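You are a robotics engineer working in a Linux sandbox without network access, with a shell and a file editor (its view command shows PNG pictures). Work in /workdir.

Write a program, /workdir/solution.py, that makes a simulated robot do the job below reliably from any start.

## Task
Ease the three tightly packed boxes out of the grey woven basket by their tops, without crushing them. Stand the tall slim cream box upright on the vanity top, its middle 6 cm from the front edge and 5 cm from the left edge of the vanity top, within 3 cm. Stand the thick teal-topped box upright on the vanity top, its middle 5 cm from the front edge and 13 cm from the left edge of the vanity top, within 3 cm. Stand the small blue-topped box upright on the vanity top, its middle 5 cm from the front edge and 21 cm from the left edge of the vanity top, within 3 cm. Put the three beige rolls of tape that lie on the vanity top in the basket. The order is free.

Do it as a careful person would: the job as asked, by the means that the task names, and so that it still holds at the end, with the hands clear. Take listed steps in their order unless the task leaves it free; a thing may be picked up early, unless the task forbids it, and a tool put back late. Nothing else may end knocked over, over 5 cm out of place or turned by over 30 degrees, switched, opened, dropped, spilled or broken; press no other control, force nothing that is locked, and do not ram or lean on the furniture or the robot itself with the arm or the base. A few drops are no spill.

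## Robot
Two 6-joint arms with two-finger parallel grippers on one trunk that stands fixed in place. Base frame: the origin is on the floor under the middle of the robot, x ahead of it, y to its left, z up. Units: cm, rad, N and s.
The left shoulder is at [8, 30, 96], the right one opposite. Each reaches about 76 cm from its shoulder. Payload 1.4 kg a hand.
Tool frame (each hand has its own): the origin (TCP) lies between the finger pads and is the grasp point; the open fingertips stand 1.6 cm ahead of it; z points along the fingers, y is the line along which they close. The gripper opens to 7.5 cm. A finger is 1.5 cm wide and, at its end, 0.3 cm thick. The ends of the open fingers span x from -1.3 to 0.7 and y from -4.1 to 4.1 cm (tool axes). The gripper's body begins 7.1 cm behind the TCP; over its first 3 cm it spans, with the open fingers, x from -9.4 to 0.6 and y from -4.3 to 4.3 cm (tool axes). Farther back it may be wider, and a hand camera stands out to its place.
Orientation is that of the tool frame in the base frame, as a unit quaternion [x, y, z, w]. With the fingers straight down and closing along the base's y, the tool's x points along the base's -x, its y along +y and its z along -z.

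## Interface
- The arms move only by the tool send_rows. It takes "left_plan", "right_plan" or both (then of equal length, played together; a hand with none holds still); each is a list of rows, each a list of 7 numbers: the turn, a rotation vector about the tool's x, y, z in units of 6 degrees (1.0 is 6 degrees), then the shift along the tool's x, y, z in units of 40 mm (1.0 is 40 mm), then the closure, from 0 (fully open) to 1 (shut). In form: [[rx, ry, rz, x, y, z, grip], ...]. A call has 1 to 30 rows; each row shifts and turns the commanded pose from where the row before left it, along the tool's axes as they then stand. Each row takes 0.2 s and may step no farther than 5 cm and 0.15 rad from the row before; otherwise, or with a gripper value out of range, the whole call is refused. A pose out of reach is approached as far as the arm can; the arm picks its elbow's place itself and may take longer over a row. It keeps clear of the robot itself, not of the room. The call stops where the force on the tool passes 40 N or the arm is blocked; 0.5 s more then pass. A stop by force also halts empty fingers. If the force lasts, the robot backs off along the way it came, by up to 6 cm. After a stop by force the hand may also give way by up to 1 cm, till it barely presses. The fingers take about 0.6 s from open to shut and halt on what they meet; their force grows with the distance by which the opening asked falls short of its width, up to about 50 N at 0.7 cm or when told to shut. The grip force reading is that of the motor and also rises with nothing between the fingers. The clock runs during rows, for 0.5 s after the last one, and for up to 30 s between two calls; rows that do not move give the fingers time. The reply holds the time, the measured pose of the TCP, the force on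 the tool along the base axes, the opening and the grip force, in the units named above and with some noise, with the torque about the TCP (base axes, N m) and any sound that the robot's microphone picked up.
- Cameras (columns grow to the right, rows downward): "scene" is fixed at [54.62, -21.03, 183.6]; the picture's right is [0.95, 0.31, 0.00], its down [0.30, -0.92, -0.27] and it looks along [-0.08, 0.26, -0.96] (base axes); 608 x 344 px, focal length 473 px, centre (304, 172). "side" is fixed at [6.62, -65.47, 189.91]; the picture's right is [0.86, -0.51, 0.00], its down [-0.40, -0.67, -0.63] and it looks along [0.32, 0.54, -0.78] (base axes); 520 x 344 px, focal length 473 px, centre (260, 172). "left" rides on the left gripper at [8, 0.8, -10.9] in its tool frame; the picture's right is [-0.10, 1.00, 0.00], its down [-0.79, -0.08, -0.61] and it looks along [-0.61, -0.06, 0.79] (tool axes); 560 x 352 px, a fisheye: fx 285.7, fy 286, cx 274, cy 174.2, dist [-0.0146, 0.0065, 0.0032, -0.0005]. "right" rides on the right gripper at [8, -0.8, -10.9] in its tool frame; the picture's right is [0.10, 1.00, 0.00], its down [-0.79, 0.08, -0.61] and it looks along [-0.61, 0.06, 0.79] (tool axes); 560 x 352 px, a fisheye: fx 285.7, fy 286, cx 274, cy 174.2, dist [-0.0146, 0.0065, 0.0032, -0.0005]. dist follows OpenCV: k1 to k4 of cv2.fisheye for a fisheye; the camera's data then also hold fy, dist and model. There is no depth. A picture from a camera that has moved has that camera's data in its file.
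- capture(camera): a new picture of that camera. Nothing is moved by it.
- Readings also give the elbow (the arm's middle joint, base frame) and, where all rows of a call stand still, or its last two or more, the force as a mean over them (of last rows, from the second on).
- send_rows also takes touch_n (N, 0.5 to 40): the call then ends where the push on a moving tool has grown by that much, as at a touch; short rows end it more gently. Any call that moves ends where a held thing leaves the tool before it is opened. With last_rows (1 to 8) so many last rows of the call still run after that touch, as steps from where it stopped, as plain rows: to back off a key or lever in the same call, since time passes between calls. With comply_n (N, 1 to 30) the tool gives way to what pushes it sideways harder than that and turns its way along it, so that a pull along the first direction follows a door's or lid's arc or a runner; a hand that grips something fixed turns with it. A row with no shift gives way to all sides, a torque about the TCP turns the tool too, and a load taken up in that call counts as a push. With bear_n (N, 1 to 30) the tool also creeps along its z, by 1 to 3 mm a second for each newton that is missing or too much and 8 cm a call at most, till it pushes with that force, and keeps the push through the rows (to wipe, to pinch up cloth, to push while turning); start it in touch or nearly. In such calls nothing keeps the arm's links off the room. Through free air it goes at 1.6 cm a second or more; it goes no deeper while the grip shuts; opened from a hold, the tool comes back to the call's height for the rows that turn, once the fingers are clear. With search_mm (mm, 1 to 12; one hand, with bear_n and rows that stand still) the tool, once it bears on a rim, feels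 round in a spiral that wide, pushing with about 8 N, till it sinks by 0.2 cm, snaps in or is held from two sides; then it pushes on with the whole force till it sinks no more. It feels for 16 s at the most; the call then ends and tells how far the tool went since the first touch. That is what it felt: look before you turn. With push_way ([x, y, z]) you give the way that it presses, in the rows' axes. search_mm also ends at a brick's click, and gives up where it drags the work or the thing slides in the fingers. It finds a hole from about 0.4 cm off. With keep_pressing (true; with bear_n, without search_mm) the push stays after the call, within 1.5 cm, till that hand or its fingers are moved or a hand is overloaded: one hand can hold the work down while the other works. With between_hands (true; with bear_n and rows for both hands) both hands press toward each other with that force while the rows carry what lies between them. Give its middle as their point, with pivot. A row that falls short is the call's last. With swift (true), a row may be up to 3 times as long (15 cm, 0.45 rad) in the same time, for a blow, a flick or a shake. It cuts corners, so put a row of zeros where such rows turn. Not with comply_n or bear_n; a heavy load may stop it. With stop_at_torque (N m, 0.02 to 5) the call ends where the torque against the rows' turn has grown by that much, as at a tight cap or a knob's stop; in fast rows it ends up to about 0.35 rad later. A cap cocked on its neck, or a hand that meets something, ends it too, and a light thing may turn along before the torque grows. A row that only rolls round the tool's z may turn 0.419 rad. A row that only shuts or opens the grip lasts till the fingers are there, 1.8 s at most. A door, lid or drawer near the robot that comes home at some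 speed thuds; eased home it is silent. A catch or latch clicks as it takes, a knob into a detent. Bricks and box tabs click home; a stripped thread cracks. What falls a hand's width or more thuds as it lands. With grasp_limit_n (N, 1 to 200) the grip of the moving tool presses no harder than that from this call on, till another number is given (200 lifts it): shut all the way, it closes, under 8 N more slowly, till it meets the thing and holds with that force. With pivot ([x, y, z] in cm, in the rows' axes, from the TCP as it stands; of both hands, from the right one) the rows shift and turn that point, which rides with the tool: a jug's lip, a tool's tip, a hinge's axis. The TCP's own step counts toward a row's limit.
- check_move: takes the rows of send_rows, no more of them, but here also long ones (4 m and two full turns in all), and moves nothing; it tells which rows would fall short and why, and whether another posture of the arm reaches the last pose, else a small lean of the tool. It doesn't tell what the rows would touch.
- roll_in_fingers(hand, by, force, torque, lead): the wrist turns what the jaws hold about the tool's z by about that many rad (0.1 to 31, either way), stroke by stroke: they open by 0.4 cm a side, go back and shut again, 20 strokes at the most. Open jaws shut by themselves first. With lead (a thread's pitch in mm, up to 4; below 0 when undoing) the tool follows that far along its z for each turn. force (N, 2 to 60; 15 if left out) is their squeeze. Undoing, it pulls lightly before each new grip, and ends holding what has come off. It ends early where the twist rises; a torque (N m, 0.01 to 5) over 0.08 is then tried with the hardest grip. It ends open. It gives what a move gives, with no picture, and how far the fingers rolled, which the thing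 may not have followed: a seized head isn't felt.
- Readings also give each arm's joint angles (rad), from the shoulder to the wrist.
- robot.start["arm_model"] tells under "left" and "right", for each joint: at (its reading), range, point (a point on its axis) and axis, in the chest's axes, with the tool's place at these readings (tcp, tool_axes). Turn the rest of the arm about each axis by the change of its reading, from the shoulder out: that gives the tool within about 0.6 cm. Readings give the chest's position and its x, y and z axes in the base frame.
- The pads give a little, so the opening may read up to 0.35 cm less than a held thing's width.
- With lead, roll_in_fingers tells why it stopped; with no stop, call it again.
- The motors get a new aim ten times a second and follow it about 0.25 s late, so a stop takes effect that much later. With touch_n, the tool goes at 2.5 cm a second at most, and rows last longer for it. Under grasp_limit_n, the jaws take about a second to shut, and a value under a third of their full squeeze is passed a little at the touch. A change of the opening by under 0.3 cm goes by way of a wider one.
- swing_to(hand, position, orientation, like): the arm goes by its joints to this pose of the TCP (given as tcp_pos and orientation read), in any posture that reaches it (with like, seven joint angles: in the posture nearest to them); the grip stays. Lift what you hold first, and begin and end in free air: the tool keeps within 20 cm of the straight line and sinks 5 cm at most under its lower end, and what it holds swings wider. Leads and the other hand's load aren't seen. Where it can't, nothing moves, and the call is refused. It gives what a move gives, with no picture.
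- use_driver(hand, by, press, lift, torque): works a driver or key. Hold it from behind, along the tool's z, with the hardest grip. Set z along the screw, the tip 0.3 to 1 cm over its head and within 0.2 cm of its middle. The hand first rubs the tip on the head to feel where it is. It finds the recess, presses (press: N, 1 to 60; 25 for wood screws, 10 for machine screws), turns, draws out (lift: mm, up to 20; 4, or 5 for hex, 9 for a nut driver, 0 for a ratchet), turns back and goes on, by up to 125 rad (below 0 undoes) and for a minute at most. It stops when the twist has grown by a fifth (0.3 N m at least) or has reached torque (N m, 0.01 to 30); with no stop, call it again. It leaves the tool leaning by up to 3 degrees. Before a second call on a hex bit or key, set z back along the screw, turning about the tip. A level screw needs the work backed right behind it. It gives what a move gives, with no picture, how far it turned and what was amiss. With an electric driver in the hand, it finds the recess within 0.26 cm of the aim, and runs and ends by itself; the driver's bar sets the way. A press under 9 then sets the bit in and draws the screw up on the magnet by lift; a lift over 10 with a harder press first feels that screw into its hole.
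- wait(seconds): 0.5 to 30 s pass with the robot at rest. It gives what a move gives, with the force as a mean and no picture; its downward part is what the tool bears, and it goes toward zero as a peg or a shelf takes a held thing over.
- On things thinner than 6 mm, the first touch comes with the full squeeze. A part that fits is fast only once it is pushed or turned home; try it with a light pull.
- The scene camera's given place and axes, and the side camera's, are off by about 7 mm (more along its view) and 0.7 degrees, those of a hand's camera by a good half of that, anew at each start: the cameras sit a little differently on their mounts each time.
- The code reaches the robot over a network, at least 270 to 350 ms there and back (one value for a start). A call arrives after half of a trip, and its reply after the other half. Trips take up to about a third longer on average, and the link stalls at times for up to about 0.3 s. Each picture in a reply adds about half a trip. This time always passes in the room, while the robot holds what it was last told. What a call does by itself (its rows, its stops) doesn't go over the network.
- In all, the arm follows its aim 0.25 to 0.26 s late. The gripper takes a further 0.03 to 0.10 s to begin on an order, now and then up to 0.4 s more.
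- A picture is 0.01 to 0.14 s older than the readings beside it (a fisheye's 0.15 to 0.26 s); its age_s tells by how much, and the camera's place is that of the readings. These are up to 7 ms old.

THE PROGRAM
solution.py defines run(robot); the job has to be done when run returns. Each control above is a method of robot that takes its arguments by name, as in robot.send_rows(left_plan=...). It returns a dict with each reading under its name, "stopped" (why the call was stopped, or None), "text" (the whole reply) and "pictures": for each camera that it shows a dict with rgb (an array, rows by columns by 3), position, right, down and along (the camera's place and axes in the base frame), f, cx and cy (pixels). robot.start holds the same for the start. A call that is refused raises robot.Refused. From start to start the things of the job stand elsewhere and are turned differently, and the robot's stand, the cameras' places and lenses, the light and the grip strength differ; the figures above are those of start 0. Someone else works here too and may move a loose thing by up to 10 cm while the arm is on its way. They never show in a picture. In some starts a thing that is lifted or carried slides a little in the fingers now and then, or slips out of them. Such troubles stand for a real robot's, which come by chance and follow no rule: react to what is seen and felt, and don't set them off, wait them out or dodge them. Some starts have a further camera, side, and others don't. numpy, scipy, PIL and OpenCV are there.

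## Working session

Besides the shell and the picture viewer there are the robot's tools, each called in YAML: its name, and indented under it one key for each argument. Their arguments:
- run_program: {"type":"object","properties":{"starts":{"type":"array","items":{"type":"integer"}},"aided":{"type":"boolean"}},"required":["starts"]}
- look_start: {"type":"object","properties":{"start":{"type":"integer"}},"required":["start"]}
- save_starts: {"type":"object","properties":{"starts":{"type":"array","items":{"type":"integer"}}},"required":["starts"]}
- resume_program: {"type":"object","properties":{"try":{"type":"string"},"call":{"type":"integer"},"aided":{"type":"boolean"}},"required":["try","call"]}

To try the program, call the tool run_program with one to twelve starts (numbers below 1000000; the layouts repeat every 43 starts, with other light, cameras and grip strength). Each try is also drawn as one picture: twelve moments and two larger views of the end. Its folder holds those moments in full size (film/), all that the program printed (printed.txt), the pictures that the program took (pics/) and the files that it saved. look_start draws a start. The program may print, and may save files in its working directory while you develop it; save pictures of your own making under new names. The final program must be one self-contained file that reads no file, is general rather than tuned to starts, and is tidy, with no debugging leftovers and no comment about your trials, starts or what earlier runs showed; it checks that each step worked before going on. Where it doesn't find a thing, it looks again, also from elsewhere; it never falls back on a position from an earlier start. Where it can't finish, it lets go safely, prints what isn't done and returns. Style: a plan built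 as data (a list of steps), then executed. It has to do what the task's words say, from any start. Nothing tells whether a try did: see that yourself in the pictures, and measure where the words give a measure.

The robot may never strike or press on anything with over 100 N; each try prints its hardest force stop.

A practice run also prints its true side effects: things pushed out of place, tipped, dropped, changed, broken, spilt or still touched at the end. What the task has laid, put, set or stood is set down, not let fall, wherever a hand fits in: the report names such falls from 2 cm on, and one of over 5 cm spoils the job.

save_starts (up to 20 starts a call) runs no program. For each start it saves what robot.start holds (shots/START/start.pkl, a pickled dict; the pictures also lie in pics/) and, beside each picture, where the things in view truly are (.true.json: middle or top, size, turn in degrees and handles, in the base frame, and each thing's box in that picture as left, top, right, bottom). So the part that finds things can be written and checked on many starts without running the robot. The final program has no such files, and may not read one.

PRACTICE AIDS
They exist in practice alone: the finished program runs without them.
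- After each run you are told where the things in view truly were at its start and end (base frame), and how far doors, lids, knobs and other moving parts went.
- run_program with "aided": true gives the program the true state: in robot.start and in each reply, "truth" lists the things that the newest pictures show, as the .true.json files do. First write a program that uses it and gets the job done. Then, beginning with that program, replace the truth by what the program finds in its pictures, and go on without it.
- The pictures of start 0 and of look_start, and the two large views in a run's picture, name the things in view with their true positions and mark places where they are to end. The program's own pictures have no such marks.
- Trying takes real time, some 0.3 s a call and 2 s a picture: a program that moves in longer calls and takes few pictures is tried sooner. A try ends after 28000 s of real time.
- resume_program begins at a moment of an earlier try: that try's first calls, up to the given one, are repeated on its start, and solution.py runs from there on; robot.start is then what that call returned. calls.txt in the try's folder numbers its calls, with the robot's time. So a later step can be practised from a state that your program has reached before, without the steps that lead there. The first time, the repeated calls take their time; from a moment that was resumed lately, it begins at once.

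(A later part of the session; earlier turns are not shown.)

```bash
cd /workdir; ls; cat mk.sh; wc -l src/*; cat src/e_job.py
```

```text
bak
dev
lg
lg2
mk.sh
pics
runs
shots
solution.py
src
start0
summ.py
#!/bin/sh
cd /workdir/src; if [ "$1" = final ]; then cat a_*.py b_*.py c_*.py d_*.py e_*.py > ../solution.py; else cat a_*.py b_*.py c_*.py d_*.py e_*.py z_dev.py > ../solution.py; fi; python -c "
import ast;ast.parse(open('/workdir/solution.py').read())"
  347 src/a_base.py
  227 src/b_hand.py
  415 src/c_see.py
  224 src/d_find.py
  646 src/e_job.py
  147 src/z_dev.py
 2006 total

# ---------------------------------------------------------------- choosing grasps and places

CRAMPED = -0.9   # a grasp with less room than this is not tried


def heading_of(box):
    return (np.degrees(box.yaw) + 90) % 180 - 90


def box_grasp(box, tilt, ahead, depth):
    return grasp_pose(box, heading_of(box), tilt, ahead, box.top - depth)


def roll_grasp(roll, heading, tilt):
    below_middle = 1.1 if roll.on_edge else 0.25 if roll.is_stacked else 0.45
    return grasp_pose(roll, heading, tilt, 0.2, roll.pos[2] - below_middle)


def plan_place(world, box, goal, wish, yaw):
    """The box at the free place nearest to the wish, well within the goal's tolerance."""
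    spots = level_lattice(2.0, 0.1) + [*goal, TOP + box.half[2]]
    spots = spots[np.linalg.norm(spots[:, :2] - goal, axis=1) < 2.0]
    for spot in spots[np.argsort(np.linalg.norm(spots[:, :2] - wish, axis=1))]:
        target = box.at(spot, about(2, yaw + box.yaw - np.radians(heading_of(box))))
        if world.without(box.name).clearance(target.place(target.skin())).min() > 0.5:
            return target
    raise Trouble(f"the place for the {box.name} is taken")


def plan_rest(hand, world):
    """The held thing at a near and roomy place on the vanity top where the hand can put it down."""
    load = hand.load
    upright = load.standing(TOP)
    spots = world.on_top(level_lattice(18, 0.8) + upright.pos)
    spots = spots[spots[:, 0] > world.front + max(2.7, load.half[0])]
    spots = spots[world.clearance(spots) > load.half[1]]
    best = (-np.inf, None)
    for angle in np.arange(-3, 4) * 0.25:
        turned = upright.at(upright.pos, about(2, angle) @ upright.R)
        p, R = carried(hand.pose, load, turned)
        p, R = p + spots - upright.pos, np.tile(R, (len(spots), 1, 1))
        usable = hand.reaches(p, R, 1.5) & hand.reaches(p + 3 * UP, R, 0.5)
        spare = room(hand, world, p[usable] + 1.2 * UP, R[usable], hand.gap + 0.9, hand.held)
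        for spot, free in zip(spots[usable][spare > 0], spare[spare > 0]):
            score = min(free, 0.9) - 0.05 * np.linalg.norm(spot - upright.pos) - 0.3 * abs(angle)
            best = max(best, (score, turned.at(spot)), key=lambda pair: pair[0])
    if best[1] is None:
        raise Trouble(f"there is no place to put the {load.name} down")
    return best[1]


def plan_box(hand, world, box, target):
    """A grasp at the box's top that suits both taking it and setting it down, and the slope to come in on."""
    others, width = world.without(box.name), 2 * box.half[1]
    lift = UP * (world["basket"].top + 3.0 - box.foot if world.in_basket(box) else 2.0)
    best = (-np.inf, None, None)
    choices = itertools.product(range(45, 91, 3), (1.5, 0.5, -0.7, -1.9), (4.0, 3.0, 2.0, 1.1), (42, 62))
    for tilt, ahead, depth, slope in choices:
        grasp = box_grasp(box, tilt, ahead, depth)
        place = carried(grasp, box, target)
        taking = stack([backed(grasp, distance, slope) for distance in (0, 2.5, 5.0, 7.5)])
        leaving = stack([backed(place, distance, 45) for distance in (0, 2.5, 5.5)])
        slack = STRETCH - hand.joints(*stack([shifted(grasp, lift)]))[1][0]
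        if slack < -0.7 or not hand.reaches(*join([taking, leaving, stack([shifted(place, 3 * UP)])]), 0.5).all():
            continue
        spare = min(room(hand, others, *taking, width + 1.3).min(), room(hand, others, *leaving, width + 0.9).min(),
                    box.distance(grasp[0] + BODY[:, :3] @ grasp[1].T).min() - 0.8)
        score = (3 * min(spare, 0.0) + 0.4 * min(spare, 0.7) + 0.15 * min(slack, 0.8) + 0.08 * min(slack, 2.5)
                 + 0.15 * depth + 0.12 * min(ahead, 0.5) - 0.003 * tilt - 0.002 * slope)
        best = max(best, (score, spare, ((tilt, ahead, depth), slope)), key=lambda choice: choice[0])
    if best[1] is None or best[1] < CRAMPED:
        raise Trouble(f"there is no way to grasp the {box.name}")
    return best[2]


def plan_roll(hand, world, roll, tried):
    """How much room the best grasp of the roll has, and its heading and tilt. Grasps like those tried come last."""
    choices = np.array(list(itertools.product(range(-60, 41, 5), range(20, 76, 5)))) * [SIGN[hand.side], 1]
    along_axis = np.abs(about(2, np.radians(choices[:, 0]))[:, :, 1] @ roll.R[:, 2])
    choices = choices[(along_axis < 0.18) | (along_axis > 0.99)]   # the pads must meet it squarely
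    if not len(choices):
        return -np.inf, None
    grasps = [roll_grasp(roll, *choice) for choice in choices]
    ways = [stack([backed(grasp, distance, 65) for grasp in grasps]) for distance in (0, 2.5, 5.5)]
    usable = np.all([hand.reaches(*way, 0.5) for way in ways], 0)
    if not usable.any():
        return -np.inf, None
    choices = choices[usable]
    spare = np.min([room(hand, world.without(roll.name), p[usable], R[usable], 6.3, low=True) for p, R in ways], 0)
    cost = np.abs(choices - [-10 * SIGN[hand.side], 50]) @ [0.002, 0.006]
    cost += 0.6 * np.maximum(hand.joints(*ways[0])[1][usable] - STEADY, 0)
    for choice in tried:
        cost += 0.3 * (np.linalg.norm(choices - choice, axis=1) < 12)
    best = np.argmax(np.minimum(spare, 1.0) - cost)
    return spare[best], choices[best]


def plan_drop(hand, world, held, earlier):
    """The lowest pose in the basket that the hand can get to with the roll, and the pose above it to begin at."""
    basket = world["basket"]
    spots = basket.place(lattice((1.7, 0.85), (2.4, 0.6), (0, 1)))
    R = np.array([aim(heading, tilt) for heading in range(-20, 51, 5) for tilt in range(30, 86, 4)])
    spots, R = np.repeat(spots, len(R), 0), np.tile(R, (len(spots), 1, 1))
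    p = spots - R @ held.pos
    near = hand.reaches(p + 4 * UP, R, 0.2)
    spots, p, R = spots[near], p[near], R[near]
    to_heap = basket.pos[2] - TOP - 1.8 - 1.4 * len(earlier)
    sink = np.minimum(headroom(hand, world, p, R, held.width() + 0.75, held), to_heap)
    p = p - sink[:, None] * UP
    slant = np.arccos(np.abs((R @ held.R)[:, 2, 2]).clip(0, 1))
    over_rim = np.maximum(2.6, 1.8 + held.half[0] * np.sin(slant))
    above = p + np.maximum(2.0, basket.half[2] + sink + over_rim)[:, None] * UP
    stretch = np.maximum(hand.joints(p, R)[1], hand.joints(above, R)[1])
    cost = 1.5 * slant - sink + 0.1 * np.linalg.norm(spots - basket.pos, axis=1) + 0.5 * np.maximum(stretch - STEADY, 0)
    for before in earlier:
        cost += 0.2 * np.maximum(0, 4 - np.linalg.norm(spots[:, :2] - before.pos[:2], axis=1))
    cost[~(hand.reaches(p, R, 0.5) & hand.reaches(above, R, 0.5))] = np.inf
    if not np.isfinite(cost).any():
        raise Trouble("the hand cannot get to the basket")
    best = cost.argmin()
    return (p[best], R[best]), (above[best], R[best])


def release_height(hand, world):
    """How low the hand can bring a roll in the basket."""
    roll = model("roll")
    p, R = roll_grasp(roll, 0, 55)
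    try:
        return plan_drop(hand, world, roll.at((roll.pos - p) @ R, R.T), [])[0][0][2]
    except Trouble:
        return np.inf


# ---------------------------------------------------------------- the work

GRIP_FORCE = {"cream": 15, "teal": 17, "blue": 12, "roll": 15}   # N: firm, and far from what dents a box
SEEN = 0.25   # how well a thing's edges must match in the hand's picture for it to count as seen
REST = {"left": (np.array([27.0, 30.0, 100.0]), aim(0, 5)), "right": (np.array([28.0, -40.0, 96.0]), aim(0, 0))}


class Job:
    """The robot and what it knows of the scene."""

    def __init__(self, robot):
        self.robot = robot
        self.hands = {side: Hand(robot, side) for side in SIGN}
        self.hand = self.hands["left"]   # the one at work
        self.cameras = {name: None for name in ("scene", "side") if name in robot.start["pictures"]}
        self.world = None
        self.origin = None    # the held thing as it stood before it was taken
        self.stowed = {}      # each roll in the basket, as it was let go
        self.tried = {}       # the grasps that each hand has tried on each roll

    # ---- seeing

    def fixed_view(self, camera):
        view = View(self.robot.capture(camera=camera)["pictures"][camera])
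        view.pose = self.cameras[camera] or view.pose
        for hand in self.hands.values():
            mask_arm(view, hand)
        return view

    def fixed_views(self):
        return [self.fixed_view(camera) for camera in self.cameras]

    def hand_view(self):
        hand = self.hand
        view = View(hand.still_picture())
        if not hand.sightings:
            hand.mount = find_mount(view, hand.side)
        mask_hand(view, hand)
        view.pose = camera_pose(hand)
        return view

    def look(self, target=None):
        """Look with the hand's camera. Gives the view; fails if the target should show in it and does not."""
        view, world = self.hand_view(), self.world
        if self.hand.held:
            register_load(self.hand, view, world)
        scores = register(self.hand, view, list(world), [world.vanity], target)
        if scores.get(target, 1) < SEEN and view.visible(world[target], [*world, world.vanity])[2] > 0.25:
            raise Trouble(f"the {target} is not where it should be")
        return view

    def outlooks(self):
        """Views to find the basket in: the fixed cameras', then the hand's from several places."""
        for camera in self.cameras:
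            yield self.fixed_view(camera)
        for y in (20.0, 5.0, -10.0):
            self.hand.move((np.array([34.0, y, 112.0]), aim(0, 30)), speed=3)
            yield self.hand_view()

    def go_to_lookout(self, basket, aside):
        """Take the open hand to where its camera has the basket, the things around it and the front edge in view."""
        heading = 0 if self.hand.side == "left" else 15
        x, y, _ = basket.pos + about(2, np.radians(heading)) @ [-24.5, aside - 3, 0]
        spot = np.array([min(x, 50), y, 105] if self.world is None else [min(x, self.world.front - 11), y, 107])
        poses = [(spot - down * UP, aim(heading, 39 + 3 * down)) for down in range(8)]
        pose = poses[self.hand.reaches(*stack(poses), 1.0).argmax()]
        if self.world is None:
            self.hand.move(pose, speed=3)
        else:
            self.travel(pose)
        self.hand.open_to(OPEN)

    def take_bearings(self, basket, things):
        """Find out for the first time where the hand truly is. Gives its view."""
        hand = self.hand
        for aside in (0.0, -5.0, -10.0):
            self.go_to_lookout(basket, aside)
            view = self.hand_view()
            first_bearing(hand, view, things)
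            scores = register(hand, view, things)
            if sum(score > 0.35 for score in scores.values()) > len(things) / 2:
                return view
            hand.error, hand.sightings = np.zeros(6), []
        raise Trouble("the hand's camera does not show the things where the others do")

    def survey(self):
        """Clear the view, find everything, and bring all the cameras in line with one another."""
        for side, hand in self.hands.items():
            p, R = REST[side]
            drawn_back = np.r_[p[:2], min(p[2], hand.pose[0][2] + 5)], R   # the wrist may be under the wall's ledge
            hand.move(drawn_back, REST[side], speed=2)
        for view in self.outlooks():
            score, things = seek_basket(view)
            if score > FOUND["box"]:
                break
        else:
            raise Trouble("the packed basket is not to be seen")
        basket = things[-1]
        for name in ROLLS:
            score, found = seek([view], [model(name)], things, around(basket.pos, 34))
            if score > FOUND["roll"]:
                things += found
        views = [self.take_bearings(basket, things)]
        for camera in list(self.cameras):
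            view = self.fixed_view(camera)
            if bring_in_line(view, things) > 0.3:
                self.cameras[camera] = view.pose
                views.append(view)
            else:
                del self.cameras[camera]
        for aside in (-6.0, -12.0, None):
            score, vanity = seek_vanity(views, things)
            if score > 0.25:
                break
            if aside is None:
                raise Trouble("the edges of the vanity top are not to be seen")
            self.go_to_lookout(basket, aside)
            views.append(self.hand_view())
            register(self.hand, views[-1], things)
        self.world = World(vanity, things, [model(name).at(basket.pos) for name in ROLLS])
        self.update(views)

    def find(self, views, name, near):
        """Search the views for a thing that is not in the model, and put it there. Gives whether it was found."""
        guesses = [model(name)]
        if name in ROLLS and name in self.world.lost and any(view.fisheye is not None for view in views):
            guesses += fallen_rolls(name)
        spots = self.world.on_top(around(near, 34 if name in ROLLS else 15))
        thing = seek_likeliest(views, guesses, self.world, spots)
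        if thing is None:
            return False
        if thing.kind == "box" and self.world.in_basket(thing):
            thing, = best_near(views, [self.world.landed(thing)], self.world, 0.6, 0.1, [-2, 0, 2])[2]
        thing.doubt = 0.6
        self.world = self.world.including(thing)
        return True

    def find_lost(self, views):
        for last in sorted(self.world.lost.values(), key=lambda thing: -thing.half[2]):
            self.find(views, last.name, last.pos)

    def update(self, views):
        """Search the views for what is lost, has moved or has come out of the basket again."""
        self.find_lost(views)
        world = self.world
        gone = [thing for thing in world if is_gone(views, thing, world)]
        if any(thing.kind == "basket" for thing in gone):
            group = sorted(filter(world.in_basket, world), key=lambda thing: -thing.top)
            score, found = seek(views, group, world, around(group[0].pos, 14))
            if score > FOUND["basket"]:
                world = world.including(*found)
                gone = [thing for thing in world if thing.kind != "basket" and is_gone(views, thing, world)]
        self.world = world.losing(*gone)
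        if gone:
            self.find_lost(views)
        for name, roll in list(self.stowed.items())[-1:]:
            if self.find(views, name, roll.pos):
                del self.stowed[name]
        for view in views:
            if view.fisheye is None:
                refine(view, list(self.world))

    def check_scene(self):
        """Look with a fixed camera whether anything has been moved, and follow it. Gives the names of what has."""
        before = self.world
        for camera in list(self.cameras)[:1]:
            view = self.fixed_view(camera)
            if any(is_gone([view], thing, before) for thing in before):
                self.update([view, *map(self.fixed_view, list(self.cameras)[1:])])
            else:
                refine(view, list(before))
        now = self.world.things
        return [thing.name for thing in before
                if thing.name not in now or np.linalg.norm(now[thing.name].pos - thing.pos) > 0.8]

    def overview(self):
        """Take the hand out of the way and look with all cameras, again if something is lost. Gives the views."""
        unsure = [name for name in ROLLS if name in self.world.lost]   # only the hand's camera tells how they rest
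        self.update(self.fixed_views())
        self.world = self.world.losing(*(self.world.known[name] for name in unsure))
        for aside in (0.0, -9.0):
            self.go_to_lookout(self.world.known["basket"], aside)
            views = [self.look(), *self.fixed_views()]
            self.update(views)
            if not self.world.lost:
                break
        return views

    # ---- handling

    def travel(self, goal, speed=1.6):
        self.hand.move(*route(self.hand, self.world, goal), speed=speed)

    def use(self, side):
        """Let that hand take over, the other one drawing back."""
        if side != self.hand.side:
            self.travel(REST[self.hand.side])
            self.hand = self.hands[side]
        if not self.hand.sightings:
            self.take_bearings(self.world["basket"], list(self.world))

    def close_in(self, name, grasp_of, gap, slope):
        """Go to the grasp, looking on the way and following the thing as it is seen."""
        hand = self.hand
        self.travel(backed(grasp_of(self.world[name]), 7.5, slope))
        hand.open_to(gap)
        if moved := self.check_scene():
            raise Trouble(f"the {moved[0]} has moved")
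        for distance in (7.5, 3.0, 0.0):
            for _ in range(4):
                free = hand.settle(backed(grasp_of(self.world[name]), distance, slope), 0.12 + 0.05 * distance)
                self.look(name)
                off = backed(grasp_of(self.world[name]), distance, slope)[0] - hand.pose[0]
                if np.linalg.norm(off) < (0.25 if free else 0.65) + 0.1 * distance:
                    break

    def take(self, name):
        hand, thing = self.hand, self.world[name]
        held, gap, hand.empty_sag = hand.in_tool_frame(thing), hand.gap, hand.sag
        with contextlib.suppress(Trouble):   # after a stop too, the opening tells whether the fingers have it
            hand.shut(GRIP_FORCE[name.split()[0]])
        if abs(hand.gap - held.width() + 0.15) > 0.55:
            hand.open_to(gap)
            raise Trouble(f"the fingers missed the {name}")
        hand.held, self.origin = held, thing
        hand.held.pos[1] = 0.0
        if self.world.in_basket(thing):
            for other in filter(self.world.in_basket, self.world):
                other.doubt = 0.6
        self.world = self.world.without(name)

    def take_roll(self, name):
        hand = self.hand
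        tried = self.tried.setdefault((hand.side, name), [])
        spare, grasp = plan_roll(hand, self.world, self.world[name], tried)
        if spare < CRAMPED:
            raise Trouble(f"there is no way to grasp the {name}")
        tried.append(grasp)
        self.close_in(name, lambda roll: roll_grasp(roll, *grasp), 6.3 + np.clip(spare - 0.4, 0, 0.8), 65)
        self.take(name)
        hand.move(backed(hand.pose, 4.0, 75), speed=1.0)

    def holds(self):
        return self.hand.held is not None and self.hand.gap > self.hand.held.width() - 0.8

    def check_hold(self):
        if not self.holds():
            raise Trouble(f"the {self.origin.name} slipped out")

    def grasp_depth(self):
        return self.hand.load.top - (self.hand.pose[0] + self.hand.pose[1] @ TIP)[2]

    def lift_out(self):
        """Ease the held box up, nearer too where the arm is short, till it is well over the rim. Draw it back."""
        hand, basket, depth = self.hand, self.world["basket"], self.grasp_depth()
        axis = np.abs(basket.R[0]).argmax()
        back = -basket.R[:, axis] * np.sign(basket.R[0, axis])
        p, R = hand.pose
        hand.move((p + 1.3 * UP, R), speed=0.8)
        for _ in range(7):
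            load, p[2] = hand.load, hand.pose[0][2]
            to_front = (basket.pos - load.pos) @ back + basket.half[axis] - load.half[0]
            rise = min(5.5, basket.top + 4.4 - load.foot)
            give = 3.0 if load.foot > basket.top + 0.5 else max(to_front - BASKET_WALL - 0.6, 0.0)
            spots = [p + up * UP + way * back for up in np.arange(rise, 0.6, -0.2)
                     for way in np.arange(0, give + 0.1, 0.25)]
            spot = next((spot for spot in spots if hand.reaches(*stack([(spot, R)]), 0.2)[0]), None)
            if spot is None or rise < 1.0:
                break
            p = spot
            hand.move((p, R), speed=0.8)
            self.check_hold()
            self.look()
            if self.grasp_depth() < 0.5 * depth:
                raise Trouble(f"the {load.name} has slid down in the fingers")
        if hand.load.foot < basket.top + 2.5:
            raise Trouble(f"the {load.name} does not clear the rim")
        options = [shifted(hand.pose, back + 0.3 * UP + side * R[:, 1]) for side in (0, -0.8, 0.8)]
        clear = options[np.argmax(room(hand, self.world, *stack(options), hand.gap, hand.held).round(1))]
        hand.move(clear, shifted(clear, (to_front + 2 * load.half[0] + 0.2) * back), speed=1.0)
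        self.check_hold()
        self.look()

    def set_down(self, choose_place):
        """Bring the held thing over a place that is still free when it gets there, stand it there and let go."""
        hand = self.hand
        for _ in range(3):
            target = choose_place()
            self.travel(shifted(carried(hand.pose, hand.load, target), 3.0 * UP), speed=1.2)
            self.check_hold()
            self.look()
            if not self.check_scene():
                break
        self.travel(shifted(carried(hand.pose, hand.load, target), UP), speed=1.2)
        self.check_hold()
        self.look()
        self.lower(carried(hand.pose, hand.load, target))

    def lower(self, place):
        """Go down in small steps, to the place and if need be farther, till the hand is held up. Then let go."""
        hand = self.hand
        for height in np.arange(hand.pose[0][2] - place[0][2] - 0.6, -3.5, -0.4):
            if hand.move(shifted(place, height * UP), speed=0.4, free=False)[2] < -0.65:
                break
            self.check_hold()
        else:
            raise Trouble(f"the {self.origin.name} met no ground")
        hand.sag = hand.empty_sag
        hand.move(hand.pose, free=False)
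        self.look()
        self.world = self.world.including(self.world.landed(hand.load))
        hand.let_go(0.9, rows=3)
        self.back_off()

    def back_off(self):
        for slope in (45, 25, 0):
            pose = backed(self.hand.pose, 5.5, slope)
            if self.hand.reaches(*stack([pose]))[0]:
                self.hand.move(pose, speed=1.0)
                break

    def put_down(self):
        """Get rid of what is held without letting it fall: back into its slot if it is still in it, else nearby."""
        hand, load = self.hand, self.hand.load
        if load.kind == "box" and self.world.in_basket(load) and load.foot < self.world["basket"].top + 0.5:
            self.lower(carried(hand.pose, load, self.origin))
            return
        try:
            self.set_down(lambda: plan_rest(hand, self.world))
        except Trouble:
            if not self.holds() or hand.load.pos[0] < self.world.front + 2:
                raise
            self.lower(shifted(hand.pose, (TOP - hand.load.foot) * UP))

    def recover(self):
        """After a trouble: put down what is still held, get clear, and look at everything anew."""
        hand = self.hand
        if hand.held:
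            hand.send([[0.0] * 6 + [hand.closure]] * 2)
        if self.holds():
            self.put_down()
        else:
            if hand.held:
                load, hand.held, hand.sag = hand.load, None, hand.empty_sag
                if load.kind == "roll" and self.world.in_basket(load):
                    self.stowed[load.name] = load
                else:
                    self.world = self.world.losing(self.world.landed(load))
            self.back_off()
        self.overview()

    # ---- the kinds of steps

    def clear_place(self, box, spot):
        """Move aside any roll that has come to lie where the box is to stand."""
        place = Thing("place", "box", 2 * box.half, [*spot, TOP + box.half[2]])
        for roll in self.world:
            if roll.kind == "roll" and place.distance(roll.pos) < roll.half[0]:
                self.take_roll(roll.name)
                self.set_down(lambda: plan_rest(self.hand, self.world.including(place)))

    def stand_box(self, name, goal, wish, yaw):
        self.use("left")
        self.check_scene()
        self.clear_place(self.world[name], wish)
        box = self.world[name]
        grasp, slope = plan_box(self.hand, self.world, box, plan_place(self.world, box, goal, wish, yaw))
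        self.close_in(name, lambda box: box_grasp(box, *grasp), 2 * box.half[1] + 1.3, slope)
        self.take(name)
        if self.world.in_basket(self.origin):
            self.lift_out()
        self.set_down(lambda: plan_place(self.world, self.origin, goal, wish, yaw))
        self.look(name)

    def choose_roll(self):
        """The hand and the roll to go on with.

        A roomy grasp, a low release and a roll that lies askew count for them, an earlier failure against.
        """
        choices = []
        for side, hand in self.hands.items():
            height = release_height(hand, self.world) - 0.7 * (hand is self.hand)
            for name in set(ROLLS) & set(self.world.things) if np.isfinite(height) else ():
                roll, tried = self.world[name], self.tried.get((side, name), [])
                spare, _ = plan_roll(hand, self.world, roll, tried)
                if spare > CRAMPED + 0.1:
                    choices.append((min(spare, 1.5) + 1.5 * roll.is_askew - 0.6 * height - len(tried), side, name))
        if not choices:
            raise Trouble("there is no roll to be seen that a hand can bring to the basket")
        return max(choices)[1:]

    def stow_roll(self):
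        self.check_scene()
        side, name = self.choose_roll()
        self.use(side)
        self.take_roll(name)
        hand = self.hand
        for _ in range(3):
            self.check_hold()
            self.travel(plan_drop(hand, self.world, hand.held, self.stowed.values())[1])
            self.check_hold()
            self.look()
            if not self.check_scene():
                break
        low, above = plan_drop(hand, self.world, hand.held, self.stowed.values())
        self.travel(above, speed=1.0)
        hand.settle(above, (0.2, 0.2, 0.8))
        hand.move(low, speed=0.7)
        self.check_hold()
        self.stowed[name] = hand.load
        hand.let_go(0.75, rows=2)
        hand.move(above, speed=1.0)
        views = self.overview()
        if name in self.stowed and max(beige_in_basket(view, self.world) for view in views) < 1.0:
            self.world = self.world.losing(self.world.landed(self.stowed.pop(name)))
        if name not in self.stowed:
            raise Trouble(f"the {name} does not show in the basket")


# ---------------------------------------------------------------- the plan

class Stand(NamedTuple):
    """Stand a box that far from the front and left edges; aside and yaw leave room for the hand."""
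    box: str
    front: float
    left: float
    aside: tuple
    yaw: float

    def goal(self, world):
        return np.array([world.front + self.front, world.left - self.left])

    def is_done(self, job):
        box = job.world.things.get(self.box)
        return box is not None and np.linalg.norm(box.pos[:2] - self.goal(job.world)) < 2.3

    def is_ready(self, job):
        return True

    def do(self, job):
        goal = self.goal(job.world)
        job.stand_box(self.box, goal, goal + self.aside, np.radians(self.yaw))

    def __str__(self):
        return f"stand the {self.box} box {self.front} cm from the front edge and {self.left} cm from the left edge"


class Stow(NamedTuple):
    """Put a roll in the basket, to make that many."""
    count: int

    def is_done(self, job):
        return len(job.stowed) >= self.count

    def is_ready(self, job):
        emptied = all(name in job.world.things and not job.world.in_basket(job.world[name]) for name in BOXES)
        return emptied and len(job.stowed) == self.count - 1

    def do(self, job):
        job.stow_roll()

    def __str__(self):
        return f"put roll {self.count} of {len(ROLLS)} in the basket"


PLAN = [Stand("cream", 6, 5, (-1.1, 0.5), 13),
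        Stand("teal", 5, 13, (-0.3, 1.0), 5),
        Stand("blue", 5, 21, (-0.4, 1.2), 0),
        Stow(1), Stow(2), Stow(3)]
TRIES = 6


def insist(action):
    """Do what the job cannot go on without, though something may go wrong in that too."""
    for _ in range(2):
        try:
            return action()
        except Trouble as trouble:
            print("trying again:", trouble)
    action()


def execute(job, plan):
    """Do the first step that is still open, again and again, till a last look all round finds none."""
    tries, checked = dict.fromkeys(plan, 0), False
    while True:
        ready = (step for step in plan if tries[step] < TRIES and step.is_ready(job) and not step.is_done(job))
        step = next(ready, None)
        if step is None and checked:
            return
        checked = step is None
        try:
            if step is None:
                job.overview()
            else:
                tries[step] += 1
                step.do(job)
        except Trouble as trouble:
            print(f"{step or 'last look'}: {trouble}")
            insist(job.recover)


def run(robot):
    job = Job(robot)
    try:
        insist(job.survey)
        execute(job, PLAN)
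    except Trouble as trouble:
        print("giving up:", trouble)
    for step in PLAN:
        if job.world is None or not step.is_done(job):
            print("not done:", step)
```

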